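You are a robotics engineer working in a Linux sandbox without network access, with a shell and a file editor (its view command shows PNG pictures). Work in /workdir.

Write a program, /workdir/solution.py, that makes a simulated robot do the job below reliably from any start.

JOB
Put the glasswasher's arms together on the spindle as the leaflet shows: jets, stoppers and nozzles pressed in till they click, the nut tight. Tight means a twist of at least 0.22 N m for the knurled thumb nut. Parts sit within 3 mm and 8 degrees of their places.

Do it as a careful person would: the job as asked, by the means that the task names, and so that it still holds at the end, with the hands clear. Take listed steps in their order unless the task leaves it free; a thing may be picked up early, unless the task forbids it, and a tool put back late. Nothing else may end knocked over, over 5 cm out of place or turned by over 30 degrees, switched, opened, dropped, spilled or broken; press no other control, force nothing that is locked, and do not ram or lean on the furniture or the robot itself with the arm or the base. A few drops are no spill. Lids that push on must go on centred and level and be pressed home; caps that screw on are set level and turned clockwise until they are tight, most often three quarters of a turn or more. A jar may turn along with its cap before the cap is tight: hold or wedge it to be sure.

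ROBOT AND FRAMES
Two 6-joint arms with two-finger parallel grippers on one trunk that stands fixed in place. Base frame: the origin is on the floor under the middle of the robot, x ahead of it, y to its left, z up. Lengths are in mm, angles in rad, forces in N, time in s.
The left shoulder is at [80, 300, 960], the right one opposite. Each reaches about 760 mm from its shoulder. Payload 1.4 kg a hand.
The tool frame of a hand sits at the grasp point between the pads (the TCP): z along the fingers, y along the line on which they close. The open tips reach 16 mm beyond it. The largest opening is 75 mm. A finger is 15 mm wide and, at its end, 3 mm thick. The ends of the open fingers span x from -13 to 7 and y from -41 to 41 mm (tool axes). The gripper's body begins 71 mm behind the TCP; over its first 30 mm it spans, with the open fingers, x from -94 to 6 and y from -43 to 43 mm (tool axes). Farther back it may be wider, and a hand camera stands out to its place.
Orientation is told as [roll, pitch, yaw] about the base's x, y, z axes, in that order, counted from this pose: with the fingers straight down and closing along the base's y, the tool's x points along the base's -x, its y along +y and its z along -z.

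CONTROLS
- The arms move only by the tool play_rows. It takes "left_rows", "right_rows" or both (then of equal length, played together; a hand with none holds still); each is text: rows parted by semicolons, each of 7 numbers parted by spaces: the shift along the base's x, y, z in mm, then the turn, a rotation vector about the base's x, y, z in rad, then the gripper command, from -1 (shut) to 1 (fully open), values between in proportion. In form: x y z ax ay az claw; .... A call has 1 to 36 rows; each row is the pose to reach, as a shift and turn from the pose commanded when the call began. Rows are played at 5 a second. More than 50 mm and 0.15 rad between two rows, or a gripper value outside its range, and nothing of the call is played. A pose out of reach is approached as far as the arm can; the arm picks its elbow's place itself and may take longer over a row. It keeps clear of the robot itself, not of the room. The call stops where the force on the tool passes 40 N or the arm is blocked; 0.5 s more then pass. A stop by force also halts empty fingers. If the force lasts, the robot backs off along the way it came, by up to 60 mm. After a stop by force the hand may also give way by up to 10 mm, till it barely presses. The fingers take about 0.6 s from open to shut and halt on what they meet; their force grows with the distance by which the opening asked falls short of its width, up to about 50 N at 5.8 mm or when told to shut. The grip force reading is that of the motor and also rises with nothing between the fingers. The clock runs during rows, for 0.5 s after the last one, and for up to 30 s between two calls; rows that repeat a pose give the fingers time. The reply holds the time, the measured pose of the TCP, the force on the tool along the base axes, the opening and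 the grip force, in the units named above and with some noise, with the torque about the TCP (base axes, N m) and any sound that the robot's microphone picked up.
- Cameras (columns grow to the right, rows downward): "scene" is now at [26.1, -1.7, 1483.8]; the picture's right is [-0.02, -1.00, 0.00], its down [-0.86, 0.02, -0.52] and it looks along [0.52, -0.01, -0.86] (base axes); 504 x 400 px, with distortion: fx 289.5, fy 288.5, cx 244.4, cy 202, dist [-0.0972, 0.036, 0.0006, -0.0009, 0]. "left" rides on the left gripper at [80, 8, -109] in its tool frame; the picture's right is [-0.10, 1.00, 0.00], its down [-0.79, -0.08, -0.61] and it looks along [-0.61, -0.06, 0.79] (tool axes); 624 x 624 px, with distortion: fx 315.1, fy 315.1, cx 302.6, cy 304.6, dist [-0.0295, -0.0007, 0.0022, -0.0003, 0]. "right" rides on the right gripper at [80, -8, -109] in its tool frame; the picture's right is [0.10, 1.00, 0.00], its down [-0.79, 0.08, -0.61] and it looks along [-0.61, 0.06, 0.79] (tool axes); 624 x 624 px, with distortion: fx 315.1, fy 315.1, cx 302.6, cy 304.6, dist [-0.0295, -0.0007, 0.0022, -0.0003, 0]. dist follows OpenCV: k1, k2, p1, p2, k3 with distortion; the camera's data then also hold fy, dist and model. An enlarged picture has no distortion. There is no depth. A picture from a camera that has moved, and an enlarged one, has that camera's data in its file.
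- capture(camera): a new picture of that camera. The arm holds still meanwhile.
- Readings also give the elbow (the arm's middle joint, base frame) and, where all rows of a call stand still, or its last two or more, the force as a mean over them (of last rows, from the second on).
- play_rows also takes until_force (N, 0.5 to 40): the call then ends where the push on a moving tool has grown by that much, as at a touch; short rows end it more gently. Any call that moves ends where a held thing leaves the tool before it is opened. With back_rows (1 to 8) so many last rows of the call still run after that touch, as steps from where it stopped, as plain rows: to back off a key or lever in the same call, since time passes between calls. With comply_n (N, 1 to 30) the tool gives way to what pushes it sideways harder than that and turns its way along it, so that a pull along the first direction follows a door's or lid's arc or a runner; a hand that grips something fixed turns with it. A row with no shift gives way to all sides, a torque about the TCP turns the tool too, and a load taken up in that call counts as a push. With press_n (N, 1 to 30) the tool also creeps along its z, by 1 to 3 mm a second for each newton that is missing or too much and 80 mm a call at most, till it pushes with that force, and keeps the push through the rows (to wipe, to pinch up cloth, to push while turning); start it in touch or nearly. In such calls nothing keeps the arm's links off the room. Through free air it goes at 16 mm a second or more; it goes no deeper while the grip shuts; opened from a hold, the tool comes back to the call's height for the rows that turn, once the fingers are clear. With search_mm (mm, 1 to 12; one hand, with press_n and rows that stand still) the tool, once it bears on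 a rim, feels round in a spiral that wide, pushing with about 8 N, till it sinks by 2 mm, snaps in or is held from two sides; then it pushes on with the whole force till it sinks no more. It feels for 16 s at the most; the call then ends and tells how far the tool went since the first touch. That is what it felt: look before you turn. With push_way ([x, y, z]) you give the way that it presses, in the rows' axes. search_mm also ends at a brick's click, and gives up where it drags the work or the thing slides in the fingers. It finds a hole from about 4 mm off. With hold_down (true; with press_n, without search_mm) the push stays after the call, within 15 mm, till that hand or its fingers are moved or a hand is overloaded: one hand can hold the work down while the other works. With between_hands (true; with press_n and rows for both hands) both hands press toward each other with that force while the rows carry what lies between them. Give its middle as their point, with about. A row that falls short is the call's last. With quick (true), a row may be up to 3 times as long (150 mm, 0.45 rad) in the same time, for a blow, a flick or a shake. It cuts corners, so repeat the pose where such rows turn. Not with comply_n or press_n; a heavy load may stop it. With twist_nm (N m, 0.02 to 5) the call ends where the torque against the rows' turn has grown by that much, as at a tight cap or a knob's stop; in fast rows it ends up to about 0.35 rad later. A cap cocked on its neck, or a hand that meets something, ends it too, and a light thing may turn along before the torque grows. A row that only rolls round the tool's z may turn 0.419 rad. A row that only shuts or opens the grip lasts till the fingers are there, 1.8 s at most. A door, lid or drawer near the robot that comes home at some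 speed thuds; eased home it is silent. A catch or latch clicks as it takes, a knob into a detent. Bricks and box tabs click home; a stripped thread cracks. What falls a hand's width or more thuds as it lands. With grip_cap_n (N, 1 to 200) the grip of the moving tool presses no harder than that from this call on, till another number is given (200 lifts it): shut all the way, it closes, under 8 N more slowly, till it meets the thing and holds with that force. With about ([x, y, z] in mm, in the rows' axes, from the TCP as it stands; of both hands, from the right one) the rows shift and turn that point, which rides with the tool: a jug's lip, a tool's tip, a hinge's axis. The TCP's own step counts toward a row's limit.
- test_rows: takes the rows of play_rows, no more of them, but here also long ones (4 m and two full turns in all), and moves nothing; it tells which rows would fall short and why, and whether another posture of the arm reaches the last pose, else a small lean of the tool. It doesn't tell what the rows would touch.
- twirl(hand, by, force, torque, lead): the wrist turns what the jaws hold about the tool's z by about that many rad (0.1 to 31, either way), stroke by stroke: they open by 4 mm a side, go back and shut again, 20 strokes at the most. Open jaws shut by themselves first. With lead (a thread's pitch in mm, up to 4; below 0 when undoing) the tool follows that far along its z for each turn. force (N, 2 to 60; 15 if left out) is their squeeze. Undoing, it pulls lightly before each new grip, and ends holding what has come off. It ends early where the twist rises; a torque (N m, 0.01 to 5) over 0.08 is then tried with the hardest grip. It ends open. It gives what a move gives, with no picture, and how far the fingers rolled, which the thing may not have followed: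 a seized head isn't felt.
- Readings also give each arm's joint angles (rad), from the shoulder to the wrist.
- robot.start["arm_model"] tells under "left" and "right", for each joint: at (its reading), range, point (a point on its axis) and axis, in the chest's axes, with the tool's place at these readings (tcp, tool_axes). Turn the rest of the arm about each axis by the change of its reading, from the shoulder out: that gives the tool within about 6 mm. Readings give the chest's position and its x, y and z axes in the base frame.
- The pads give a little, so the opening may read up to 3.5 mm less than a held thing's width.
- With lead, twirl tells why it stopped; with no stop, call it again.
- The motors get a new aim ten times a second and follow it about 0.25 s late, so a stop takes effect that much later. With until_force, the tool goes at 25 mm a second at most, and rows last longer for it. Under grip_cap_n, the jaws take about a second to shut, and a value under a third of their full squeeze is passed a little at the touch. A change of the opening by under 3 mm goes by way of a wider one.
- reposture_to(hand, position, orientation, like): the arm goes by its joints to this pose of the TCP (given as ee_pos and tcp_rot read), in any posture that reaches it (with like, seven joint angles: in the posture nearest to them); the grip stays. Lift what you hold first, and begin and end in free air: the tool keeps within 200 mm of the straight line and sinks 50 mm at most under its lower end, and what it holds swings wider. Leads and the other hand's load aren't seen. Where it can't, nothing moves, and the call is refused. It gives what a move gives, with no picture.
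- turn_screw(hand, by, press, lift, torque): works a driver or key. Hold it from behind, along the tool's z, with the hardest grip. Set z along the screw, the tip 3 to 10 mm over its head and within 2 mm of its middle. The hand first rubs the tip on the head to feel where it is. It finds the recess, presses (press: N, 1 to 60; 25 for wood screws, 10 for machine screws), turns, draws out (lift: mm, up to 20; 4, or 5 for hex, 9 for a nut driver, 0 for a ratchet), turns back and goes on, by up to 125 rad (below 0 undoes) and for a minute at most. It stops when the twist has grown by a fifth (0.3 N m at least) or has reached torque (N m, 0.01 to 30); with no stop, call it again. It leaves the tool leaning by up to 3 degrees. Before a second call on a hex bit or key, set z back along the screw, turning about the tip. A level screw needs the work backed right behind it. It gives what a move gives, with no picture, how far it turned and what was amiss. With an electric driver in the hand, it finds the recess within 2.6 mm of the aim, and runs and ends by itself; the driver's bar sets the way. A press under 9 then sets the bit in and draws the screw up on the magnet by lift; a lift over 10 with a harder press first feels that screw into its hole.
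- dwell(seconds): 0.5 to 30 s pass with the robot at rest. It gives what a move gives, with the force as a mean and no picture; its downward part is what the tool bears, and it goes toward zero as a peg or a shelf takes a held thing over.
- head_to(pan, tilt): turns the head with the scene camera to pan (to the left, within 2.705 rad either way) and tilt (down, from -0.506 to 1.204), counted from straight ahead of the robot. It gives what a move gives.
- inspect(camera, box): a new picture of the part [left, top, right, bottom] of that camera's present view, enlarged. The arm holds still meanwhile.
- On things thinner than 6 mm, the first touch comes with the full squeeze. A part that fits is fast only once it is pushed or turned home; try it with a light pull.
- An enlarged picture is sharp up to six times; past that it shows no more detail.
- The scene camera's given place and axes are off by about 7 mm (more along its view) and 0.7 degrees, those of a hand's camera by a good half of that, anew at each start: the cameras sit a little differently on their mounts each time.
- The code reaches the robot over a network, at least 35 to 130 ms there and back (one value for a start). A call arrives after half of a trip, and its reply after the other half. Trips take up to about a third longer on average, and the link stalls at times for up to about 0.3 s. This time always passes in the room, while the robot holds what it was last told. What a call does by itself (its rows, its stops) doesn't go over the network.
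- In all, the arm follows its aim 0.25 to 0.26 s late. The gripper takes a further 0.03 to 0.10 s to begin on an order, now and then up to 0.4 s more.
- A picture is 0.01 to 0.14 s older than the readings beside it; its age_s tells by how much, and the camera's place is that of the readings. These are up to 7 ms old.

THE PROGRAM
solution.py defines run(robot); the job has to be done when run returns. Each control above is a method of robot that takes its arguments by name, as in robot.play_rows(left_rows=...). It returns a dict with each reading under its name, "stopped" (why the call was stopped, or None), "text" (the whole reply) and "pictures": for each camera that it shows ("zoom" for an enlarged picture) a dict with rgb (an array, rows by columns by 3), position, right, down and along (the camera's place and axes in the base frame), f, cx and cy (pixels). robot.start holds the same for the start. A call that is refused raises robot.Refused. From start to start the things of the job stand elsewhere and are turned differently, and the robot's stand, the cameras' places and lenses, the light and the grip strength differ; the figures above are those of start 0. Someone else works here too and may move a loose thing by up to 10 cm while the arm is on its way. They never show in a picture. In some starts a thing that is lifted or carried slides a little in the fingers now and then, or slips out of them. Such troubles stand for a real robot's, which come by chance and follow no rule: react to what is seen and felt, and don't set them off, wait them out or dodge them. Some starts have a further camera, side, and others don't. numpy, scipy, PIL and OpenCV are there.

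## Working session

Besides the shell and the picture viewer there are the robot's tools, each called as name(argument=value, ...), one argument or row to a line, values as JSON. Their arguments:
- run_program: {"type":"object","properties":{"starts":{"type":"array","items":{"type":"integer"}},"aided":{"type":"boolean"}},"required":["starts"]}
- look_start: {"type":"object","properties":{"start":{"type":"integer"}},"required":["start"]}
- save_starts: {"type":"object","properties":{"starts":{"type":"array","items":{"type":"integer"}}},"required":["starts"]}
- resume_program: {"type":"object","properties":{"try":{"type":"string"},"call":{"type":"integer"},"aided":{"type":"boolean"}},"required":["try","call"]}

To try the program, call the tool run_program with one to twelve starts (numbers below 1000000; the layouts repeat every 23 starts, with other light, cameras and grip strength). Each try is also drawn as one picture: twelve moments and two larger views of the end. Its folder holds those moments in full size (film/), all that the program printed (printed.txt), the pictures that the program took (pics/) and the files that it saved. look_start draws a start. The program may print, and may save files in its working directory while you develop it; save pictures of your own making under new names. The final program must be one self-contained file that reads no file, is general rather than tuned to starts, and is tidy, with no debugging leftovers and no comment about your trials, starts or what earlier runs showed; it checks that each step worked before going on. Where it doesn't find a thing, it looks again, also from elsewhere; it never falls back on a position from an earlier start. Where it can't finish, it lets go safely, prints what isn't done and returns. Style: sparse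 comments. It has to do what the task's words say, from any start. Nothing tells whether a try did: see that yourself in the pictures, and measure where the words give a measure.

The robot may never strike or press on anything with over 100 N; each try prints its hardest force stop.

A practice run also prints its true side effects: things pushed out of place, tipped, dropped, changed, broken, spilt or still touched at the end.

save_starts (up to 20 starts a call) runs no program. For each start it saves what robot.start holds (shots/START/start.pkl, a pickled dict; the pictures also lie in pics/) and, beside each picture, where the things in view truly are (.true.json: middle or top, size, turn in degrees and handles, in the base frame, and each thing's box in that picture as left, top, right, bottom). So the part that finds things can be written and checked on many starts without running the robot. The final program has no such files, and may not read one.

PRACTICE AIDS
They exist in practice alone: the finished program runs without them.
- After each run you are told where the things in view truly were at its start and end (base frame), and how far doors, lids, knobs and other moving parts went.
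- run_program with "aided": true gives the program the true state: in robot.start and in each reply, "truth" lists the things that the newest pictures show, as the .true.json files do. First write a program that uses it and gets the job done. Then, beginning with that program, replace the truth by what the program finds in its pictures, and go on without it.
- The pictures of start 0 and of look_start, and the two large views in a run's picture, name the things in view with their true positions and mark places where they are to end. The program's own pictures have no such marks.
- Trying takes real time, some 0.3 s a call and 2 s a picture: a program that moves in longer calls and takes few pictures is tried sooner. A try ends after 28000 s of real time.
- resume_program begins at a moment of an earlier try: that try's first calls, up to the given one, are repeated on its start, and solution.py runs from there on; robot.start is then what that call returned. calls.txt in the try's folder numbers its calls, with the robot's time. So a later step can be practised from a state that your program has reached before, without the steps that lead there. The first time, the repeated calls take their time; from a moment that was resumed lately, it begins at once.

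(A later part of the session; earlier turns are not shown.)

```bash
cd /workdir; cat src/k_*.py src/l_*.py
```

```text
PAD = np.array([(6, 16), (-7, 16), (-18, 1), (-28, -10.5), (6, -10.5)])
HEADINGS = np.arange(-180, 180, 15) * DEG


def pad_point(lean, depth):
    """The point of the tool that lies amid the pads, at a depth above their lowest corner."""
    ahead, up = vec(-np.cos(lean), np.sin(lean)), vec(-np.sin(lean), -np.cos(lean))
    heights = PAD @ up - (PAD @ up).min() - depth
    cuts = [a + (b - a) * p / (p - q)
            for a, b, p, q in zip(PAD, np.roll(PAD, -1, 0), heights, np.roll(heights, -1)) if p * q < 0]
    middle, corner = np.mean(cuts, 0), PAD[heights.argmin()]
    off = (middle - corner) @ ahead
    if abs(lean) > 20 * DEG:
        middle = middle - ahead * (off - np.clip(off, -4, 4))
    return vec(middle[0], 0, middle[1])


def sites(kind, pose):
    """Where a thing can be gripped: point, depth of the fingertips below it, width, headings, cost."""
    low, high = kind.waist
    if not kind.round and not abs(pose[2, 2]) > .7:
        hub = kind.solids[1]
        yield apply(pose, hub.centre) + (hub.high[1] - 9) * UP, 6, hub.high[2], yaw_of(pose) + vec(0, np.pi), 0.
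    elif not kind.round:
        along = yaw_of(pose) + vec(0, np.pi)
        width, hub = 2 * kind.solids[0].high[1], kind.solids[1].high[1]
        height, depth = (11, 7.5) if pose[2, 2] > 0 else (kind.solids[0].low[2] + 6.5, 4)
        for x in (hub + 13, 66, 100)[:3 if kind is WASH else 2]:
            for side in (-1, 1):
                yield apply(pose, [side * x, 0, height]), depth, width, along, kind.weight * x / 65
        for askew in np.unique(np.outer((-1, 1), (0, 7, 12, 17, 24, 33, 42))) * DEG:
            yield apply(pose, [0, 0, height + 1]), depth + 1, 2 * hub, along + askew, .8 + askew ** 2
            if kind is WASH and .2 < abs(askew) < .5 and pose[2, 2] > 0:
                yield apply(pose, [0, 0, 16]), 5.5, 2 * hub, along + askew, 1.2 + askew ** 2
    elif abs(pose[2, 2]) < .7:
        along, depth = np.arctan2(pose[1, 2], pose[0, 2]) + vec(0, np.pi), min(kind.radius - 1.8, 6)
        for shift in (0, 2, 3.5):
            yield apply(pose, [0, 0, (low + high) / 2 + shift]), depth, 2 * kind.radius, along, shift / 5
        yield apply(pose, kind.centre), depth, kind.height, along + np.pi / 2, 1.
    else:
        ends = sorted(apply(pose, [(0, 0, low), (0, 0, high)]), key=lambda point: point[2])
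        depth = min(high - low - 5, 8)
        yield ends[1] + (3.3 + (high - low) // 20 * 4) * unit(ends[0] - ends[1]), depth, 2 * kind.radius, HEADINGS, 0.


def towing_sites(kind, pose):
    for ring in kind.solids[2:]:
        yield apply(pose, ring.centre + 1.2 * UP), 2.8, 2 * ring.high[1], HEADINGS, abs(ring.centre[0]) / 100


def squeezed(kind, hold, site):
    """How a thing that lies thus between the pads sits once they have shut on a point of it."""
    hold = hold.copy()
    point, axis = apply(hold, site), hold[:3, 2]
    hold[:3, :3] = tip_onto(axis, unit(axis * ([0, 1, 0] if abs(axis[1]) > .7 else [1, 0, 1]))) @ hold[:3, :3]
    return moved(hold, point * [1, 0, 1] - apply(hold, site))


class Grasp:
    def __init__(self, hand, thing, pose, tool, pinch, width, cost):
        self.hand, self.thing, self.pose = hand, thing, pose
        self.tool, self.pinch, self.width, self.cost = tool, pinch, width, cost
        self.site = apply(inverse(pose) @ tool, pinch)
        self.hold = squeezed(thing.kind, inverse(tool) @ pose, self.site)
        self.opening = self.lift = None


class Goal:
    """Where a thing is to go. It comes down from rise above there and may be let go up to drop above there."""

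    play = 3.5  # how far each finger opens to let go
    retreat = 0.  # how far the fingers then draw back before they rise

    def __init__(self, kind, poses, rise=30., drop=0.):
        self.kind, self.poses, self.rise, self.drop = kind, poses, rise, drop

    def tools(self, hold):
        """The tool's poses that would put the held thing there, each with a cost of its own."""
        tools = [pose @ inverse(hold) for pose in self.poses]
        if self.kind.round:
            centre, tool = self.poses[0][:3, 3], tools[0]
            headings = HEADINGS - np.arctan2(-tool[0, 1], tool[1, 1]) if abs(tool[2, 1]) < .5 else []
            tools = [level(centre, heading) @ level(-centre) @ tool for heading in headings]
        return [(0., tool) for tool in tools]


class Stopover(Goal):
    """A free place on the table. A round part may be set down there a little aslant."""

    play = 7.

    def tools(self, hold):
        if not self.kind.round:
            return super().tools(hold)
        rest, tools = self.poses[0], []
        upright = rest[2, 2] > .7
        for lean in np.arange(-40, 53, 3) * DEG:
            axis = tool_axes(0, lean) @ hold[:3, 2]
            slant = (np.arccos(np.clip(axis[2], -1, 1)) - tilt_of(rest)) / DEG / (8 if upright else 25)
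            if abs(slant) < 1:
                for heading in HEADINGS if upright else [np.angle(complex(*rest[:2, 2]) / complex(*axis[:2]))]:
                    tool = frame(tool_axes(heading, lean))
                    shift = apply(rest, self.kind.centre) - apply(tool @ hold, self.kind.centre)
                    shift[2] = TABLE - (self.kind.skin @ (tool @ hold)[2, :3]).min() - (tool @ hold)[2, 3]
                    tools.append((3 * slant ** 2, moved(tool, shift)))
        return tools


class Rollover(Goal):
    """A free place where an arm is set down on edge, so that it tips on by a quarter turn."""

    play, retreat = 2.5, 30.


def posture_cost(hand, tool):
    """How awkward a pose is for the arm; None if it is plainly out of reach."""
    q = hand.chain.angles(tool)
    if q is None or hand.chain.room(q) < -.15:
        return None
    lean = np.arccos(np.clip(-tool[2, 2], -1, 1))
    return (lean / .6) ** 2 * .5 + 5 * max(lean - .8, 0) + .3 * q[5] ** 2 + 5 * max(.3 - hand.chain.room(q), 0)


def hidden(hand, scene, tool, point):
    """Whether something stands between a hand's camera and a point."""
    eye = hand.camera_at(tool).eye
    return scene.clearance(np.linspace(eye, point + 22 * unit(eye - point), 30), within=5.) < 2


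class Planner:
    """Chooses the hand, the grip and the way of putting down."""

    LEANS = vec(0, 12, 22, 30, 38, 45, 49, 52, -12, -22) * DEG
    BACKWARD = vec(-33, -28) * DEG

    def __init__(self, hands, scene, shunned=()):
        self.hands, self.scene, self.shunned = hands, scene, shunned
        self.known_grasps, self.known_costs, self.known_puts = {}, {}, {}

    def grasps(self, thing, where=sites):
        """The grasps of a thing that seem within reach, the easiest first."""
        if (thing, where) not in self.known_grasps:
            kind, found = thing.kind, []
            poses = [thing.pose] + [flipped(kind, thing.pose)] * (kind is SLEEVE and not thing.upright)
            for pose in poses:
                for point, depth, width, headings, cost in where(kind, pose):
                    for lean in self.LEANS if thing.upright else np.r_[self.LEANS, self.BACKWARD]:
                        pinch = pad_point(lean, depth)
                        for hand, heading in product(self.hands, headings):
                            axes = tool_axes(heading, lean)
                            tool = frame(axes, point - axes @ pinch)
                            if (awkward := posture_cost(hand, tool)) is not None:
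                                failed = sum(norm(off[:3]) < 12 and norm(off[3:]) < .4
                                             for off in (gap(tool, other) for other in self.shunned))
                                found.append(Grasp(hand, thing, pose, tool, pinch, width, cost + awkward + 2 * failed))
            self.known_grasps[thing, where] = sorted(found, key=lambda grasp: grasp.cost)
        return self.known_grasps[thing, where]

    def tightness(self, grasp):
        """The cost of a grasp's tight spots, or None if it cannot be had."""
        if grasp not in self.known_costs:
            self.known_costs[grasp] = self.check_grasp(grasp)
        return self.known_costs[grasp]

    def check_grasp(self, grasp):
        """Also fills in how far the fingers open and from where they come."""
        hand, tool, kind = grasp.hand, grasp.tool, grasp.thing.kind
        others = self.scene.without(grasp.thing)
        q = hand.chain.reach(tool)
        if q is None:
            return None
        for play in (7, 4.5, 3):
            grasp.opening = grasp.width + 2 * play
            room = hand.clearance(others, tool, grasp.opening, q)
            if room > (1.4 if play > 3 else .7):
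                break
        else:
            return None
        if not kind.round:
            points, ways, _ = gripper_skin()
            shut = apply(inverse(grasp.hold), points + grasp.width * ways)
            beside = [solid for solid in kind.solids[:2] if 2 * solid.high[1] != grasp.width]
            if (hand.clearance(Scene([grasp.thing]), tool, grasp.opening) < .5
                    or any(solid.distance(shut).min() < .3 for solid in beside)):
                return None
        for way in (UP, unit(UP - tool[:3, 2]), -tool[:3, 2], unit(UP * .3 - tool[:3, 2] * [1, 1, 0])):
            grasp.lift = 4 * UP + 36 * way
            poses = [moved(tool, grasp.lift * share) for share in (1, .3, .6)]
            if hand.chain.reach(poses[0]) is None:
                continue
            rooms = [hand.clearance(others, pose, grasp.opening) for pose in poses]
            dragged = min(others.clearance(apply(pose @ grasp.hold, kind.skin)) for pose in poses)
            if min(rooms) > min(room, 2) - .3 and dragged > -1:
                blind = hidden(hand, others, poses[0], apply(tool, [0, 0, 10]))
                return (7 - play) / 4 + max(1.8 - room, 0) + max(8 - rooms[0], 0) / 4 + 1.5 * blind + .3 * (way is not UP)
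        return None

    def check_put(self, hand, thing, hold, width, tool, goal):
        """The cost of putting down with this pose of the tool, and the height of letting go; or None."""
        key = (hand.side, goal, *(tool[:3] * [50, 50, 50, 2]).round().ravel())
        if key not in self.known_puts:
            self.known_puts[key] = None
            others = self.scene.without(thing)
            lowest, tightest = None, 15.
            for height in np.linspace(goal.rise, 0, int(goal.rise / 9) + 1):
                pose = moved(tool, height * UP)
                q = hand.chain.reach(pose)
                room = -1 if q is None else hand.clearance(others, pose, width + 2 * goal.play, q)
                if room < (.4 if height == 0 else 1.5):
                    break
                lowest, tightest = height, min(tightest, room + 5 * (height == 0))
            if lowest is not None and lowest <= goal.drop:
                above = moved(tool, max(goal.rise - 15, 0) * UP)
                blind = hidden(hand, others, above, (above @ hold)[:3, 3])
                falling = lowest / 25 + 2 * (lowest > 0 and not thing.kind.round)
                self.known_puts[key] = falling + max(6 - tightest, 0) / 3 + 2 * blind, lowest
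        return self.known_puts[key]

    def put(self, hand, thing, hold, width, goal, bound=np.inf):
        """The best (cost, pose of the tool at the goal, height of letting go), or None."""
        options = [(cost + awkward, tool) for cost, tool in goal.tools(hold)
                   if (awkward := posture_cost(hand, tool)) is not None]
        best = None
        for cost, tool in sorted(options, key=lambda option: option[0]):
            if cost >= bound:
                break
            checked = self.check_put(hand, thing, hold, width, tool, goal)
            if checked and cost + checked[0] < bound:
                bound = cost + checked[0]
                best = bound, tool, checked[1]
        return best

    def move(self, things, goal, bound=np.inf):
        """The best (cost, grasp) that takes one of the things to the goal, or anywhere if there is none; or None."""
        best, puts = None, {}
        for grasp in sorted((grasp for thing in things for grasp in self.grasps(thing)), key=lambda grasp: grasp.cost):
            if grasp.cost >= bound:
                break
            if self.known_costs.get(grasp, 0) is None:
                continue
            shape = grasp.hold[:3] * [50, 50, 50, 2]
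            key = (grasp.hand.side, *shape[:, 2 * grasp.thing.kind.round:].round().ravel())
            if key not in puts:
                puts[key] = self.put(grasp.hand, grasp.thing, grasp.hold, grasp.width, goal, bound - grasp.cost) if goal else [0.]
            if puts[key] is None or grasp.cost + puts[key][0] >= bound or self.tightness(grasp) is None:
                continue
            if (cost := grasp.cost + self.tightness(grasp) + puts[key][0]) < bound:
                bound, best = cost, (cost, grasp)
        return best

    def onward(self, thing, pose, goal):
        """What move would tell if the thing lay at another pose."""
        there = Thing(thing.kind, pose)
        return Planner(self.hands, self.scene.without(thing).plus(there)).move([there], goal)

    def stopovers(self, thing, spots, way="upright"):
        """Places to set a thing down, spread over the roomiest of these spots."""
        kind, others = thing.kind, self.scene.without(thing)
        rooms = np.min([other.distance(spots + height * UP, 110.) for other in others.things for height in (6, 45)], 0)
        radial = np.min([norm((spots - hand.chain.shoulder)[:, :2]) for hand in self.hands], 0)
        merits = rooms - np.maximum(radial - 400, 0) / 4 - np.abs(spots[:, 1]) / 12
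        merits[rooms < min(kind.radius + 18, 40)] = -np.inf
        while merits.max() > -np.inf:
            spot = spots[merits.argmax()]
            merits[norm(spots - spot) < 55] = -np.inf
            if not kind.round:
                rolls = {"upright": [0], "lying": [110, -110] if thing.pose[2, 2] < -.7 else [28, -28]}[way]
                for yaw in vec(0, 25, -25, 50, -50, 75, -75, 90) * DEG:
                    if others.clearance(apply(level(spot, yaw), kind.skin), table=False) > 10:
                        poses = [resting(kind, spot, yaw + end, roll=roll * DEG) for end in (0, np.pi) for roll in rolls]
                        yield (Stopover if way == "upright" else Rollover)(kind, poses)
            elif way == "upright":
                yield Stopover(kind, [level(spot)])
            else:
                for yaw in vec(0, 180, 40, -40, 140, -140, 90, -90) * DEG:
                    yield Stopover(kind, [resting(kind, spot, yaw, np.pi / 2)])

    def relay(self, thing, goal, spots, future):
        """The best (cost, grasp, stopover) that brings a thing nearer to its goal; or None.

        The stopover stays clear of what the future scene holds. A part may be laid down there for the sake
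        of a steeper grasp, or so that it can be stood up next time. An overturned arm is rolled on.
        """
        if self.move([thing], None) is None:
            return None
        kind, later = thing.kind, Planner(self.hands, future)
        if kind.round:
            ways = [("upright", True, 14), ("lying", True, 32)] + [("lying", False, 32)] * (not thing.upright)
        else:
            ways = [("upright", True, 40)] if thing.pose[2, 2] > .7 else [("lying", False, 60)]
        for way, direct, count in ways:
            found = []
            for stopover in islice((later if kind.round else self).stopovers(thing, spots, way), count):
                if first := self.move([thing], stopover):
                    rest = stopover.poses[0]
                    spot = np.r_[apply(rest, kind.centre)[:2], TABLE]
                    if direct:
                        second = (self if goal else later).onward(thing, rest, goal)
                    else:
                        second = self.onward(thing, rest, Stopover(kind, [level(spot)])) if kind.round else [0.]
                    if second:
                        found.append((first[0] + second[0], first[1], stopover))
                if len(found) == 4:
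                    break
            if found:
                return min(found, key=lambda option: option[0])
        return None

    def tow(self, thing, goal):
        """A grasp on a socket, and the change of place that draws a far arm to where it can be lifted; or None."""
        others = self.scene.without(thing)
        grasps = (grasp for grasp in self.grasps(thing, towing_sites) if self.tightness(grasp) is not None)
        for grasp in islice(grasps, 6):
            site = apply(grasp.tool, grasp.pinch)
            inward = unit((grasp.hand.chain.shoulder - site) * [1, 1, 0])
            ways = sorted(product((40, 70, 110), (0, .7, -.7), (0, .3, -.3, .6, -.6)), key=lambda w: w[0] + 150 * abs(w[2]))
            for length, aside, yaw in ways:
                shift = length * turn(aside * UP) @ inward
                changes = [level(site + share * shift, share * yaw) @ level(-site) for share in np.linspace(1, .1, 10)]
                if all(grasp.hand.chain.reach(change @ grasp.tool) is not None
                       and others.clearance(apply(change @ thing.pose, thing.kind.skin), table=False) > 8
                       and grasp.hand.clearance(others, change @ grasp.tool, grasp.opening) > 4 for change in changes):
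                    if self.onward(thing, changes[0] @ thing.pose, goal):
                        return grasp, changes[::-1]
        return None

    def blockers(self, things, goal):
        """Loose parts that stand in the way of moving one of the things, the nearest first."""
        loose = [other for other in self.scene.loose() if other not in things]
        bare = Planner(self.hands, self.scene.without(*loose))
        plan = bare.move(things, goal) or bare.move(things, None)
        if plan is None:
            return []
        grasp = plan[1]
        tools = [grasp.tool, moved(grasp.tool, grasp.lift / 2)]
        if goal and (put := bare.put(grasp.hand, grasp.thing, grasp.hold, grasp.width, goal)):
            tools.append(moved(put[1], put[2] * UP))
        rooms = [min(grasp.hand.clearance(Scene([other]), tool, grasp.opening, table=False) for tool in tools)
                 for other in loose]
        return [loose[k] for k in np.argsort(rooms) if rooms[k] < 3]


# The left hand's viewpoints (x, y, z, heading and lean in degrees); the right hand's mirror them.
VIEWPOINTS = [(300, 330, 990, 0, -5), (290, 510, 980, 25, 0), (390, 580, 960, 50, 10), (450, 560, 960, -30, 20),
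              (500, 480, 950, 10, 22), (520, 330, 960, -5, 20), (470, 400, 920, -75, 30), (380, 300, 930, -100, -10),
              (450, 230, 940, 65, 5), (510, 170, 960, -25, 25), (480, 80, 950, -70, 30), (400, 60, 950, 15, 20),
              (310, 110, 970, -20, -5)]


class Watch:
    """Both hands, and what their cameras tell of the table."""

    def __init__(self, robot):
        self.hands = [Hand(robot, side) for side in SIDES]
        self.active, self.scene = self.hands[0], Scene()
        self.spots = None  # points of the table among the things

    @property
    def stand(self):
        return self.scene.of(STAND)[0]

    def lacking(self):
        return [kind for kind in FIXTURES + PARTS if len(self.scene.of(kind)) < kind.count]

    def park(self, hand):
        if norm(gap(hand.pose, hand.home)[:3]) > 40:
            hand.travel(self.scene, hand.home)

    def take_turn(self, hand):
        for other in self.hands:
            if other is not hand:
                self.park(other)
        self.active = hand

    def viewpoints(self, shift=(0, 0, 0), swing=0):
        return [(hand, frame(tool_axes(SIDES[hand.side] * (heading + swing) * DEG, lean * DEG),
                             (vec(x, y, z) + shift) * [1, SIDES[hand.side], 1]))
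                for hand in self.hands for x, y, z, heading, lean in VIEWPOINTS]

    def viewpoints_near(self, place, count=7):
        def remoteness(viewpoint):
            camera = viewpoint[0].camera_at(viewpoint[1])
            pixel = camera.project(place)
            seen = camera.local(place)[2] > 50 and camera.shows(pixel, 50)
            return norm(camera.eye - place) + 1e3 * (not seen or sample(covered(camera), pixel[None, None])[0, 0])

        viewpoints = self.viewpoints()
        return [viewpoints[k] for k in sorted(np.argsort([remoteness(viewpoint) for viewpoint in viewpoints])[:count])]

    def photograph(self, viewpoints):
        pictures = []
        for hand, pose in viewpoints:
            try:
                self.take_turn(hand)
                hand.travel(self.scene, pose)
            except Trouble:
                continue
            if hand.opening < 70:
                hand.set_opening(75)
            pictures.append(hand.look())
        return pictures

    def calibrate(self, pictures):
        calibration = Calibration({hand.side: hand.chain for hand in self.hands}, pictures)
        calibration.align_pairs()
        calibration.adjust()
        for hand in self.hands:
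            own = [picture for picture in pictures if picture.side == hand.side]
            share = fit_fingers(hand.chain, own)
            note("fingers", hand.side, len(own), share, gap(hand.chain.grip, np.eye(4)))  #dev
            white = np.median([gripper_grey(picture) for picture in own], 0)
            for picture in own:
                picture.white, picture.tool = white, picture.tool @ hand.chain.grip
            hand.lens = own[0]

    def survey(self):
        pictures = self.photograph(self.viewpoints())
        self.calibrate(pictures)
        find_things(self.scene, Overhead(pictures), FIXTURES + PARTS, 3.)
        if len(self.scene.things) < 8:
            raise Trouble("the things are not to be seen")
        change = levelling(self.scene)
        note("levelling", apply(change, [500, 0, 740]) - [500, 0, 740], turn_of(change[:3, :3]) / DEG)  #dev
        for hand in self.hands:
            hand.chain.rebase(change)
        for picture in pictures:
            picture.pose, picture.tool = change @ picture.pose, change @ picture.tool
        for thing in self.scene.things[1:]:
            thing.pose = change @ thing.pose
            if thing.kind in (STAND, RACK, WASH, RINSE):
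                thing.pose = level(np.r_[thing.pose[:2, 3], TABLE], yaw_of(thing.pose))
        for thing in self.scene.things[1:]:
            thing.pose, share = identify(thing.kind, thing.pose, self.scene.without(thing), pictures)
            note("found", thing, share)  #dev
            if thing.kind.round and share < .55:
                self.scene.things.remove(thing)
        find_things(self.scene, Overhead(pictures), FIXTURES + PARTS)
        keep("survey", pictures)  #dev
        note("second find", *[f"{fmt(t)} {t.share:.2f}" for t in self.scene.things[-3:]], len(self.scene.things))  #dev
        if self.lacking():
            self.search(lambda: not self.lacking(), first=1)
        if not self.scene.of(STAND):
            raise Trouble("the stand is not to be seen")
        outline = np.vstack([apply(thing.pose, thing.kind.solids[0].points) for thing in self.scene.things[1:]])
        planes = ConvexHull(outline[:, :2]).equations
        grid = np.array(list(product(range(300, 640, 15), range(-540, 541, 15), [TABLE])))
        self.spots = grid[(grid[:, :2] @ planes[:, :2].T + planes[:, 2] < 0).all(1)]

    def review(self, pictures):
        """Brings what is known of the loose parts up to date."""
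        for thing in self.scene.loose():
            others = self.scene.without(thing)
            if len(others.views(pictures, thing.middle, thing.kind.radius * .7)) >= 3:
                pose, share = identify(thing.kind, thing.pose, others, pictures)
                if share < .25:
                    note("gone", thing, share)  #dev
                    self.scene.things.remove(thing)
                elif norm(apply(pose, thing.kind.centre) - thing.middle) > 2.5 or pose[:3, 2] @ thing.pose[:3, 2] < .95:
                    note("moved", thing, "to", Thing(thing.kind, pose), share)  #dev
                    thing.pose = pose
        known = len(self.scene.things)  #dev
        find_things(self.scene, Overhead(pictures), FIXTURES + PARTS, 1.5)
        note("review", *[f"{fmt(t)} {t.share:.2f}" for t in self.scene.things[known:]], "lacking", [k.name for k in self.lacking()])  #dev
        keep("review", (self, pictures))  #dev

    def search(self, found, place=None, first=0):
        """Looks round a place, then over the whole table from changing viewpoints, till found() says so."""
        rounds = [self.viewpoints(), self.viewpoints((-15, -45, -10), 25), self.viewpoints((-40, 40, 25), -25)][first:]
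        for viewpoints in ([] if place is None else [self.viewpoints_near(place)]) + rounds:
            self.review(self.photograph(viewpoints))
            if found():
                return
```

```bash
cd /workdir; cat src/m_*.py
```

```text
class Handling(Watch):
    """Picks things up and puts them down."""

    def __init__(self, robot):
        super().__init__(robot)
        self.shunned = []  # poses of the tool at grasps that have come to nothing
        self.origin = None  # where the held thing was taken from

    def planner(self):
        return Planner(self.hands, self.scene, self.shunned)

    def close_up(self, hand, kind, point):
        return hand.zoom(point, kind.radius + 14 if kind.round else 70)

    def sight(self, picture, thing, point):
        """A close-up of a point of a thing, with all that may hide it there."""
        held = [(hand.held.kind.solids, hand.pose @ hand.hold) for hand in self.hands if hand.held not in (None, thing)]
        picture = copy(picture)
        picture.blocked = covered(picture, held, int(picture.f / 220))
        ray, radius = np.linspace(picture.eye, point, 60), 35 if thing.kind.round else 100
        near = [other for other in self.scene.without(thing, self.active.held).things
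                if other.distance(ray, radius + 1).min() < radius]
        return picture, [(gripper(picture.opening)[:-2], picture.tool)] + [(o.kind.solids, o.pose) for o in near]

    def measure(self, hand, thing, point):
        """Looks closely at a thing; tells whether it is still about where it was, or None if it is hidden."""
        kind = thing.kind
        view = self.sight(self.close_up(hand, kind, point), thing, point)
        if len(outline(view[0], kind.solids, thing.pose, view[1])[0]) < 35:
            note("measure", thing, "hidden")  #dev
            show("hidden", view[0], (kind.solids, thing.pose))  #dev
            return None
        pose, share = close_fit(view, kind.solids, thing.pose, slack(kind, thing.pose, 1.2), kind.centre)
        if kind.stem and share < .7 and not thing.fitted:
            start = flipped(kind, thing.pose)
            other = close_fit(view, kind.solids, start, slack(kind, start, 1.2), kind.centre)
            note("  flipped", share, other[1])  #dev
            if other[1] > max(share + .1, .55):
                pose, share = other
        there = share > .55 or share > .3 and (filling([view], kind, pose) > .4 if kind.round else share > .4)
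        note("measure", thing, share, gap(pose, thing.pose)[:3], gap(pose, thing.pose)[3:] / DEG, there)  #dev
        show("measure", view[0], (kind.solids, pose), text=f"{share:.2f}")  #dev
        if there:
            thing.pose = pose
        return bool(there)

    def measure_hold(self, hand, picture=None):
        """Finds how the held thing sits in the fingers; tells whether it has slid or swivelled."""
        thing, kind = hand.held, hand.held.kind
        picture = picture or self.close_up(hand, kind, apply(hand.pose, hand.pinch))
        tool, pinch = picture.tool, apply(inverse(hand.hold), hand.pinch)
        expected, view = tool @ hand.hold, self.sight(picture, thing, apply(tool, hand.pinch))
        across = unit(np.cross(tool[:3, 1], UP))
        axes = np.kron(np.eye(2), np.c_[across, tool[:3, 1], np.cross(across, tool[:3, 1])])
        pose, share = close_fit(view, kind.solids, expected, axes * vec(.8, .4, 1.6, .02, .08, .02), pinch, 2.)
        if share < .55:
            wider = close_fit(view, kind.solids, expected, axes * vec(2, .4, 3.5, .03, .2, .03), pinch, 2.)
            note("  wider", share, wider[1])  #dev
            if wider[1] > share + .08:
                pose, share = wider
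        change = gap(pose @ frame(position=pinch), expected @ frame(position=pinch))
        note("hold", kind.name, share, change[:3], change[3:] / DEG)  #dev
        show("hold", picture, (kind.solids, pose), text=f"{share:.2f}")  #dev
        if share < .3:
            return False
        hand.take(thing, inverse(tool) @ pose, hand.pinch, hand.width)
        return norm(change[:3]) > 3 or norm(change[3:]) > 4 * DEG

    def look_at(self, thing, skip=0):
        """Takes a hand to where its camera has a clear view of a thing; further such places differ in heading."""
        others, options, headings = self.scene.without(thing), [], []
        for hand, heading, lean, back in product(self.hands, HEADINGS, vec(0, 20, 35) * DEG, (0, 50)):
            tool = frame(tool_axes(heading, lean), thing.middle + turn(heading * UP) @ [-back, 0, 60])
            if (awkward := posture_cost(hand, tool)) is not None:
                options.append((awkward + (hand is not self.active) + back / 200, hand, heading, tool))
        for _, hand, heading, tool in sorted(options, key=lambda option: option[0]):
            q = hand.chain.reach(tool)
            if (q is None or any(abs(wrap(heading - other)) < .6 for other in headings)
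                    or hand.clearance(self.scene, tool, 75, q) < 8 or hidden(hand, others, tool, thing.middle)):
                continue
            headings.append(heading)
            if len(headings) > skip:
                self.take_turn(hand)
                hand.travel(self.scene, moved(tool, 40 * UP) if hand.opening < 70 and hand.chain.reach(moved(tool, 40 * UP)) is not None else tool)
                hand.set_opening(75)
                hand.travel(self.scene, tool)
                return hand
        return None

    def shows_there(self, thing, within):
        """Whether a look from here, or else from two other sides, shows a thing that near its pose."""
        pose = thing.pose
        for skip in (None, 0, 1):
            hand = self.active if skip is None else self.look_at(thing, skip)
            if hand and self.measure(hand, thing, thing.middle) and norm(gap(thing.pose, pose)[:3]) < within:
                return True
            thing.pose = pose
        return False

    def grip(self, grasp):
        hand, thing = grasp.hand, grasp.thing
        note("grip", hand.side, thing, grasp.tool, "open", grasp.opening, "lift", grasp.lift)  #dev
        self.take_turn(hand)
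        hand.set_opening(grasp.opening)
        hand.travel(self.scene, moved(grasp.tool, grasp.lift))
        thing.pose, hand.width, site = grasp.pose, grasp.width, apply(grasp.tool, grasp.pinch)
        if self.measure(hand, thing, site) is False:
            raise Missing(thing)
        change = thing.pose @ inverse(grasp.pose)
        shift, swivel = apply(change, site) - site, turn_of(change[:3, :3])
        if norm(shift) > 5 or norm(swivel) > 15 * DEG:
            raise Trouble("it lies otherwise")
        self.shunned.append(grasp.tool)
        tool = level(site + shift, swivel[2]) @ level(-site) @ grasp.tool
        for share in (.55, .2, 0):
            hand.nudge(moved(tool, share * grasp.lift), grasp.pinch, 8.)
            note("  stage", share, apply(hand.pose, grasp.pinch) - apply(moved(tool, share * grasp.lift), grasp.pinch))  #dev
        miss = hand.settle_at(tool, grasp.pinch, 1.3)
        note("  at grasp", miss, gap(hand.pose, tool)[3:] / DEG)  #dev
        if self.measure(hand, thing, site) is False or norm(miss) > 3.5:
            raise Missing(thing)
        hand.set_opening(0)
        note("  closed", hand.opening, hand.reply[hand.side + "_finger_force"], "width", grasp.width)  #dev
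        if not grasp.width - 4.5 < hand.opening < grasp.width + 2:
            raise Missing(thing)
        hand.take(thing, squeezed(thing.kind, inverse(hand.pose) @ thing.pose, grasp.site), grasp.pinch, grasp.width)
        self.origin = Goal(thing.kind, [thing.pose], drop=10.)

    def pick(self, grasp):
        self.grip(grasp)
        hand = grasp.hand
        hand.weight, start = grasp.thing.kind.weight, hand.pose
        hand.follow(hand.line(moved(start, 4 * UP)) + hand.line(moved(start, grasp.lift), moved(start, 4 * UP)), 12.)
        self.measure_hold(hand)
        return hand

    def carry(self, hand, goal):
        """Brings the held thing over its goal; tells the pose it is to have there and how high it is let go."""
        for _ in range(3):
            plan = self.planner().put(hand, hand.held, hand.hold, hand.width, goal)
            if plan is None:
                break
            _, tool, drop = plan
            pose = tool @ hand.hold
            note("carry", tool, "drop", drop)  #dev
            hand.travel(self.scene, moved(tool, goal.rise * UP))
            if not self.measure_hold(hand):
                return pose, drop
        raise Trouble("no way to put it down")

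    def lower(self, hand, pose, height, step=4., **options):
        """Takes the held thing to a height over a pose; tells how far above that it stays."""
        tool = moved(pose @ inverse(hand.hold), height * UP)
        if hand.follow(hand.line(tool)[:-1] + [hand.near_angles(tool, hand.spot)], step, **options):
            raise Trouble("stopped on the way")
        note("  lower", height, hand.foot - pose[:3, 3], gap(hand.pose @ hand.hold, pose)[3:] / DEG, "F", hand.force)  #dev
        return hand.foot[2] - pose[2, 3] - height

    def let_go(self, hand, play, rise, rests=True, retreat=0.):
        if rests and hand.weight:
            hand.weight = 0.
            hand.relax()
        hand.release()
        hand.set_opening(hand.width + 2 * play)
        if retreat:
            hand.glide(moved(hand.pose, -retreat * hand.pose[:3, 2]), 6.)
        hand.rise(rise)

    def set_down(self, hand, goal):
        thing = hand.held
        pose, drop = self.carry(hand, goal)
        self.lower(hand, pose, drop + 8, 8.)
        for depth in (1.5, 5):
            if self.lower(hand, pose, drop - depth, free=False) > depth - 1 and not drop:
                break
        self.let_go(hand, goal.play, goal.rise - drop, not drop, goal.retreat)
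        thing.pose = goal.poses[0] if thing.kind.round else pose
        if goal.retreat or self.measure(hand, thing, apply(pose @ inverse(hand.hold), hand.pinch)) is False:
            raise Missing(thing)

    def put_away(self, hand):
        """Sets the held thing down on a free spot, or else back where it was."""
        planner, thing = self.planner(), hand.held
        goals = [*islice(planner.stopovers(thing, self.spots), 20), self.origin,
                 *islice(planner.stopovers(thing, self.spots, "lying"), 30 * thing.kind.round)]
        for goal in goals:
            if planner.put(hand, thing, hand.hold, hand.width, goal):
                return self.set_down(hand, goal)
        self.drop_gently(hand)

    def drop_gently(self, hand):
        """Lets go just over a free spot, however the thing is held."""
        thing, others = hand.held, self.scene.without(hand.held)
        axes = [level((0, 0, 0), yaw) @ frame(hand.pose[:3, :3]) for yaw in sorted(HEADINGS, key=abs)]
        for goal, tool in product(islice(self.planner().stopovers(thing, self.spots), 12), axes):
            points = apply(tool @ hand.hold, thing.kind.skin)
            tool = moved(tool, goal.poses[0][:3, 3] - np.r_[points.mean(0)[:2], points[:, 2].min() - 3])
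            tool = moved(tool, max(3 - hand.clearance(Scene([]), tool, hand.width + 14), 0) * UP)
            if (q := hand.chain.reach(tool)) is not None and hand.room_at(others, q) > 1.5:
                hand.travel(self.scene, tool)
                self.let_go(hand, 7, 30, False)
                raise Missing(thing)
        raise Trouble("nowhere to put it down")

    def tow(self, grasp, changes):
        hand, thing = grasp.hand, grasp.thing
        self.grip(grasp)
        start, before = hand.pose, thing.pose
        hand.follow([hand.line(change @ start, change @ start)[-1] for change in changes], 12., free=False)
        after = hand.pose @ hand.hold
        self.let_go(hand, 7, 40)
        thing.pose = level(np.r_[after[:2, 3], before[2, 3]], yaw_of(after))
        if not self.shows_there(thing, 5):
            raise Missing(thing)
```

```bash
cd /workdir; cat src/n_*.py
```

```text
class Seat:
    """A place in the assembly. A plug's host is the arm that it goes into."""

    def __init__(self, kind, pose, host=STAND):
        self.kind, self.pose, self.host = kind, pose, host
        self.thing, self.done = None, False
        rise = SPINDLE_TOP + 19 - pose[2, 3] + TABLE if host is STAND else 30.
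        poses = [pose] if kind.round else [pose, pose @ level((0, 0, 0), np.pi)]
        self.goal = Goal(kind, poses, rise, 30. * (host is STAND and kind is not NUT))

    def receive(self, thing, pose):
        self.thing, thing.fitted, thing.pose = thing, True, pose


def leaflet_steps(stand):
    """The seats of each step, in the leaflet's order."""
    def stacked(kind, height, yaw=0):
        return [Seat(kind, stand @ level(height * UP, yaw * DEG))]

    def plugs(kind, arm, first):
        return [Seat(kind, arm[0].pose @ level((x, 0, z - kind.stem)), arm[0].kind)
                for x, z in arm[0].kind.sockets[first:first + kind.count]]

    wash, rinse = stacked(WASH, 31.5, 90), stacked(RINSE, 83.5)
    return [stacked(BUSH, 19.5), wash, plugs(BLUE, wash, 0) + plugs(YELLOW, wash, 4), plugs(STOPPER, wash, 6),
            stacked(SLEEVE, 53.5), rinse, stacked(BUSH, 101.5), stacked(NUT, 113.5), plugs(NOZZLE, rinse, 0)]


class Fitting(Handling):
    """Threads rings and arms on the spindle, presses plugs in and screws the nut down."""

    PITCH = 1.5
    THREAD_START = 9.5  # how far over its seat the nut meets the thread

    def aim(self, hand, host, solids, point):
        """Looks at the held thing and a point of its host together.

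        Tells how far off this camera sees that point, and whether the thing has moved in the fingers.
        """
        kind = hand.held.kind
        top = apply(hand.pose @ hand.hold, kind.height * UP)
        picture = hand.zoom((point + top) / 2, norm(top - point) / 2 + 12 if kind.round else 70)
        slid = self.measure_hold(hand, picture)
        seen, share = close_fit(self.sight(picture, host, point), solids, host.pose, vec(1, 1, .7, .002, .002, .004),
                                apply(inverse(host.pose), point), 4. if host.kind is STAND else 1.5)
        shift = apply(seen @ inverse(host.pose), point) - point
        note("aim", share, shift)  #dev
        show("aim", picture, (solids, seen), (kind.solids, picture.tool @ hand.hold), text=f"{share:.2f}")  #dev
        return shift * (share > .3), slid

    def twist(self, hand, pose, angle, force):
        """Turns the held thing from a pose about the upright, bearing down, as far as there is room; tells that angle."""
        others, path, turned = self.scene.without(hand.held), [], 0.
        for part in np.linspace(0, angle, int(abs(angle) / .15) + 2)[1:]:
            tool = moved(pose, rotation=part * UP) @ inverse(hand.hold)
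            q = hand.chain.reach(tool, 0.)
            if q is None or hand.clearance(others, tool, hand.opening, q) < .5:
                break
            path, turned = path + [q], part
        if path:
            hand.follow(path, 45., free=False, push=force)
        note("  twist", turned / DEG, hand.foot - pose[:3, 3], "F", hand.force)  #dev
        return turned

    def enter(self, hand, seat):
        """Gets the held thing's foot past the mouth of its seat; tells the seat's pose as seen and the height of letting go."""
        kind, host = seat.kind, self.scene.of(seat.host)[0]
        pose, drop = self.carry(hand, seat.goal)
        if kind.stem:
            ring = copy(min(host.kind.solids, key=lambda solid: norm(apply(host.pose, solid.centre) - pose[:3, 3])))
            ring.colour = ""
            mouth, solids = kind.stem, [ring]
        else:
            mouth, solids = apply(host.pose, SPINDLE_TOP * UP)[2] - pose[2, 3], STAND.solids[3:5]
        point, shift, hand.heard = pose[:3, 3] + mouth * UP, np.zeros(3), ""
        for attempt in range(8):
            slant = hand.swing(point)[:, 1]
            slant = slant / slant[2] - UP
            for height in (14, 7):
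                self.lower(hand, moved(pose, shift + height * slant), mouth + height, 6.)
            shift, slid = self.aim(hand, host, solids, point)
            if slid:
                continue
            aside = (attempt > 1) * circle(1.5, 0, count=5)[2 * attempt % 5]
            target, sunk = point + shift + aside, moved(pose, shift + aside + (mouth - 5) * UP)
            hand.line_up(hand.spot, target - UP, .8 if kind.stem or kind is NUT else 1.2)
            hand.swing_by(hand.spot, target[2] - 6 - hand.foot[2], free=False)
            note("  swung", attempt, hand.foot - point - shift, "F", hand.force)  #dev
            turned = 0.
            for means in ("nudge", "push", "twist", None):
                if hand.foot[2] < target[2] - 3.5 or "snap" in hand.heard:
                    note("  entered", kind.name, hand.side, hand.pose, attempt, means, hand.foot - point - shift)  #dev
                    return moved(pose, shift, turned * UP), drop
                if means == "twist" and kind.round:
                    turned = self.twist(hand, sunk, -30 * DEG, 3.)
                elif means:
                    hand.push(sunk @ inverse(hand.hold), (5 if means == "nudge" else 14) / hand.give())
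                    note("  pushed", means, hand.foot - point - shift, "F", hand.force)  #dev
            self.aim(hand, host, solids, point)  #dev
            hand.relax()
            hand.rise(8)
        raise Trouble("it does not go in")

    def thread_on(self, hand, seat):
        """Lowers a ring or an arm's hub down the spindle."""
        thing = hand.held
        pose, drop = self.enter(hand, seat)
        if hand.foot[2] > pose[2, 3] + drop + 25:
            self.lower(hand, pose, drop + 15, 10., free=False)
        for swivel in vec(-1, 1, -2, 2, 0) * (10 if seat.kind.round else 1.5) * DEG:
            if self.lower(hand, pose, drop - 2, free=False) < 4.5:
                break
            if not swivel:
                raise Trouble("it does not go down")
            self.twist(hand, moved(pose, (hand.foot[2] - pose[2, 3] - 3) * UP), swivel, 2.)
        self.let_go(hand, seat.goal.play, seat.goal.rise - drop - 8, not drop)
        seat.receive(thing, seat.pose)

    def press_home(self, hand, seat, pose):
        """Presses a plug till it clicks, or else holds against a light pull."""
        thing = hand.held
        for force in (5, 10, 16, 22):
            if "snap" in hand.heard:
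                break
            hand.push(pose @ inverse(hand.hold), force)
            note("  push", force, hand.foot - pose[:3, 3], hand.force)  #dev
        hand.relax()
        note("  relaxed", hand.foot - pose[:3, 3], hand.force)  #dev
        if "snap" not in hand.heard:
            if self.lower(hand, pose, 12, free=False) > -8 and "snap" not in hand.heard:
                raise Trouble("it does not click")
            hand.relax()
        self.let_go(hand, seat.goal.play, seat.goal.rise)
        seat.receive(thing, seat.pose)
        seat.done = True

    def start_nut(self, hand, seat):
        thing = hand.held
        pose, _ = self.enter(hand, seat)
        pose = moved(pose, self.THREAD_START * UP)
        hand.push(pose @ inverse(hand.hold), 3.)
        turned = self.twist(hand, pose, -60 * DEG, 3.)
        hand.weight = 0.
        hand.relax()
        self.let_go(hand, 8, 0)
        seat.receive(thing, moved(seat.pose, (self.THREAD_START + turned / 2 / np.pi * self.PITCH) * UP))

    def nut_tool(self, foot, heading, lean):
        axes = tool_axes(heading, lean)
        return frame(axes, foot + 14 * UP - axes @ pad_point(lean, 8))

    def plan_strokes(self, seat):
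        """The hand, lean, and first and last heading of the longest clockwise stroke."""
        others, best = self.scene.without(seat.thing), (0,)
        for hand, lean in product(self.hands, vec(0, 12, 22, 30, 36, 42) * DEG):
            run = []
            for heading in np.arange(200, -201, -5) * DEG:
                tools = [self.nut_tool(seat.pose[:3, 3] + height * UP, heading, lean) for height in (0, self.THREAD_START)]
                angles = [hand.chain.reach(tool, .06) for tool in tools]
                if any(q is None for q in angles) or hand.clearance(others, tools[0], 56, angles[0]) < 3:
                    run = []
                    continue
                run = (run if run and np.abs(angles[0] - run[-1][1]).max() < .3 else [])[-34:] + [(heading, angles[0])]
                merit = len(run) + 2 * (hand is self.active) - lean
                if merit > best[0]:
                    best = merit, hand, lean, run[0][0], heading
        if best[0] < 5:
            raise Trouble("no room to turn the nut")
        return best[1:]

    def stroke(self, hand, axis, span, careful):
        """Turns the gripped nut clockwise; tells by how much, and whether its twist has risen to tight."""
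        start, turned, torques = hand.pose, 0., []
        for end in -np.linspace(0, span, int(span / (12 * DEG)) + 2 if careful else 2)[1:]:
            tools = [level(axis + angle / 2 / np.pi * self.PITCH * UP, angle) @ level(-axis) @ start
                     for angle in np.linspace(turned, end, int((turned - end) / .14) + 2)[1:]]
            path = [q for q in (hand.chain.reach(tool, -.03) for tool in tools) if q is not None]
            if not path or hand.follow(path, 45., free=False, push=2.):
                break
            turned = end
            torques.append(hand.torque[2])
            note("  stroke", end / DEG, "T", hand.torque, "F", hand.force, hand.opening)  #dev
            if torques[-1] > .48:
                return -turned, True
        return -turned, False

    def tighten(self, seat):
        nut, base = seat.thing, seat.pose[:3, 3]
        hand, lean, first, last = self.plan_strokes(seat)
        note("strokes", hand.side, lean / DEG, first / DEG, last / DEG)  #dev
        if hand is not self.active or hand.opening < 2 * NUT.radius + 8 or norm(hand.pose[:3, 3] - nut.middle) > 20:
            self.active.rise(30)
        self.take_turn(hand)
        hand.set_opening(56)
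        height, pinch, hand.width, total = nut.pose[2, 3] - base[2], pad_point(lean, 8), 2 * NUT.radius, 0.
        hand.travel(self.scene.without(nut) if norm(hand.pose[:3, 3] - nut.middle) < 20 else self.scene,
                    self.nut_tool(base + (height + 25) * UP, first, lean))
        while total < 14 * 2 * np.pi:
            hand.settle_at(self.nut_tool(base + height * UP, first, lean), pinch, 2.5)
            nut.pose = moved(seat.pose, height * UP)
            if self.measure(hand, nut, nut.middle) is False:
                raise Missing(nut)
            height = np.clip(height + .4 * (nut.pose[2, 3] - base[2] - height), 0, self.THREAD_START + 3)
            hand.set_opening(0)
            if not hand.width - 4.5 < hand.opening < hand.width + 2:
                raise Trouble("the nut is not between the fingers")
            turned, tight = self.stroke(hand, base, first - last, height < 3.4 + (first - last) / 2 / np.pi * self.PITCH)
            height, total = max(height - turned / 2 / np.pi * self.PITCH, 0), total + max(turned, .5)
            note("stroke done", turned / DEG, "height", height, "turns", total / 2 / np.pi, tight)  #dev
            hand.relax()
            hand.set_opening(56)
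            if tight and height < 3:
                hand.rise(30)
                nut.pose, seat.done = seat.pose, True
                return
            headings = np.linspace(first - turned, first, int(turned / .2) + 2)[1:]
            hand.follow([hand.line(*[self.nut_tool(base + height * UP, heading, lean)] * 2)[-1] for heading in headings])
        raise Trouble("the nut does not get tight")


class Job(Fitting):
    def __init__(self, robot):
        super().__init__(robot)
        self.steps = []

    def future(self, last=None):
        """The scene with the seats filled, up to those of a step or all."""
        seats = [seat for step in self.steps[:last] for seat in step if not seat.thing]
        return self.scene.plus(*[Thing(seat.kind, seat.pose) for seat in seats])

    def shift(self, thing, goal=None):
        """Moves a thing to where it is in nobody's way and can go on to its goal; tells whether there was a way."""
        plan = self.planner().relay(thing, goal, self.spots, self.future())
        note("relay", thing, plan and plan[2].poses[0], plan and plan[0])  #dev
        if plan:
            self.set_down(self.pick(plan[1]), plan[2])
        return bool(plan)

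    def rearrange(self, things, goal):
        """Makes a move possible that is not: by a stopover, by towing, or by clearing its way."""
        for thing in sorted(things, key=lambda thing: not thing.upright):
            if self.shift(thing, goal):
                return
            if not thing.kind.round and (plan := self.planner().tow(thing, goal)):
                return self.tow(*plan)
        if not any(self.shift(other) for other in self.planner().blockers(things, goal)[:4]):
            raise Missing(things[0])

    def clear_way(self, arm, number):
        """Moves one part that this arm would cover or strike; tells whether there was one."""
        later = next((k for k, step in enumerate(self.steps) if k > number and not step[0].kind.round), None)
        future = self.future(later).without(*self.scene.loose(arm.kind))
        ghost = Thing(arm.kind, arm.pose)
        for thing in self.scene.without(*self.scene.of(arm.kind)).loose():
            points = apply(thing.pose, thing.kind.skin)
            nearness = ghost.distance(np.c_[points[:, :2], np.full(len(points), ghost.middle[2])], 150.).min()
            if nearness > 140:
                continue
            trapped = ghost.distance(points).min() < 4 or Planner(self.hands, future).move([thing], None) is None
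            if trapped and self.shift(thing):
                return True
        return False

    def finish(self, seat):
        """Sees to a thing that is at its seat but not yet known to be home."""
        thing = seat.thing
        if seat.kind is NUT:
            return self.tighten(seat)
        if seat.kind.stem:
            if (plan := self.planner().move([thing], None)) is None:
                raise Trouble("no grasp on it")
            self.grip(plan[1])
            seat.thing, thing.fitted, self.active.heard = None, False, ""
            return self.press_home(self.active, seat, moved(thing.pose, (seat.pose[2, 3] - thing.pose[2, 3]) * UP))
        if not self.shows_there(thing, 3):
            raise Missing(thing)
        thing.pose, seat.done = seat.pose, True

    def advance(self, number):
        """Does the next thing that a step needs."""
        seats = [seat for seat in self.steps[number] if not seat.done]
        for seat in seats:
            if seat.thing:
                return self.finish(seat)
        if not any(self.scene.loose(seat.kind) for seat in seats):
            self.search(lambda: any(self.scene.loose(seat.kind) for seat in seats))
        seats = [seat for seat in seats if self.scene.loose(seat.kind)]
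        if not seats:
            raise Hopeless("a part is not to be found")
        if not seats[0].kind.round and self.clear_way(seats[0], number):
            return
        planner = self.planner()
        for seat in seats:
            if plan := planner.move(self.scene.loose(seat.kind), seat.goal):
                note("== fit", seat.kind.name, seat.pose[:3, 3], plan[0])  #dev
                hand = self.pick(plan[1])
                if seat.kind.stem:
                    self.press_home(hand, seat, self.enter(hand, seat)[0])
                elif seat.kind is NUT:
                    self.start_nut(hand, seat)
                else:
                    self.thread_on(hand, seat)
                return self.shunned.clear()
        self.rearrange(self.scene.loose(seats[0].kind), seats[0].goal)

    def withdraw(self):
        """Takes the hand up out of the work, opening it first if it is empty."""
        hand = self.active
        hand.relax()
        if not hand.held and hand.opening < hand.width + 6:
            hand.set_opening(hand.width + 7)
        threaded = norm((hand.foot - self.stand.middle)[:2]) < 25
        hand.rise((TABLE + SPINDLE_TOP + 25 if threaded else self.scene.ground(hand.foot[None])[0] + 60) - hand.foot[2])

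    def recover(self, trouble, seats):
        note("!! recover", type(trouble).__name__, *trouble.args)  #dev
        if not isinstance(trouble, Missing):
            self.withdraw()
            return self.put_away(self.active) if self.active.held else None
        thing, clicked = trouble.args[0], "snap" in self.active.heard
        place = thing.middle
        self.scene.things = self.scene.without(thing).things
        for seat in seats:
            seat.thing = None if seat.thing is thing else seat.thing
        self.withdraw()
        for seat in seats:
            if seat.kind is thing.kind and not seat.thing and norm((seat.pose[:3, 3] - place)[:2]) < 12:
                for height in (0, self.THREAD_START, self.THREAD_START / 2) if seat.kind is NUT else (0,):
                    probe = Thing(seat.kind, moved(seat.pose, height * UP))
                    probe.fitted = True
                    if self.shows_there(probe, 5):
                        self.scene.things.append(probe)
                        seat.receive(probe, probe.pose)
                        seat.done = bool(seat.kind.stem) and clicked
                        return
        self.search(lambda: thing.kind not in self.lacking(), np.r_[place[:2], TABLE + 10])

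    def complete(self, number):
        seats, trouble = self.steps[number], None
        for _ in range(16 + 4 * len(seats)):
            try:
                if trouble:
                    self.recover(trouble, seats)
                trouble = None
                if all(seat.done for seat in seats):
                    return
                self.active.heard = ""
                keep("step", self)  #dev
                self.advance(number)
            except Trouble as error:
                note("!! trouble", repr(error), traceback.format_exc().splitlines()[-4].strip())  #dev
                trouble = error
        raise Hopeless(f"{seats[0].kind.name}: too many tries")

    def assemble(self):
        if not self.steps:
            self.survey()
            stand = self.stand
            stand.pose = level(np.r_[apply(stand.pose, 40 * UP)[:2], TABLE], yaw_of(stand.pose))
            self.steps = leaflet_steps(stand.pose)
        for number in range(len(self.steps)):
            self.complete(number)

    def stand_back(self):
        """Puts down what is still held and takes both hands out of the way."""
        for _ in range(3):
            try:
                if self.active.held:
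                    self.withdraw()
                    self.put_away(self.active)
                for hand in (self.active, *self.hands):
                    self.park(hand)
                return
            except Trouble:
                if not self.active.held:
                    self.active.set_opening(75)
                self.active.rise(60)


def run(robot):
    job = Job(robot)
    try:
        job.assemble()
    except (Hopeless, Trouble) as reason:
        print("Stopped:", reason)
    job.stand_back()
    left = [seat.kind.name for step in job.steps for seat in step if not seat.done]
    print("Not fitted: " + (", ".join(left) or "any part") if left or not job.steps else "All parts are fitted and the nut is tight.")
```

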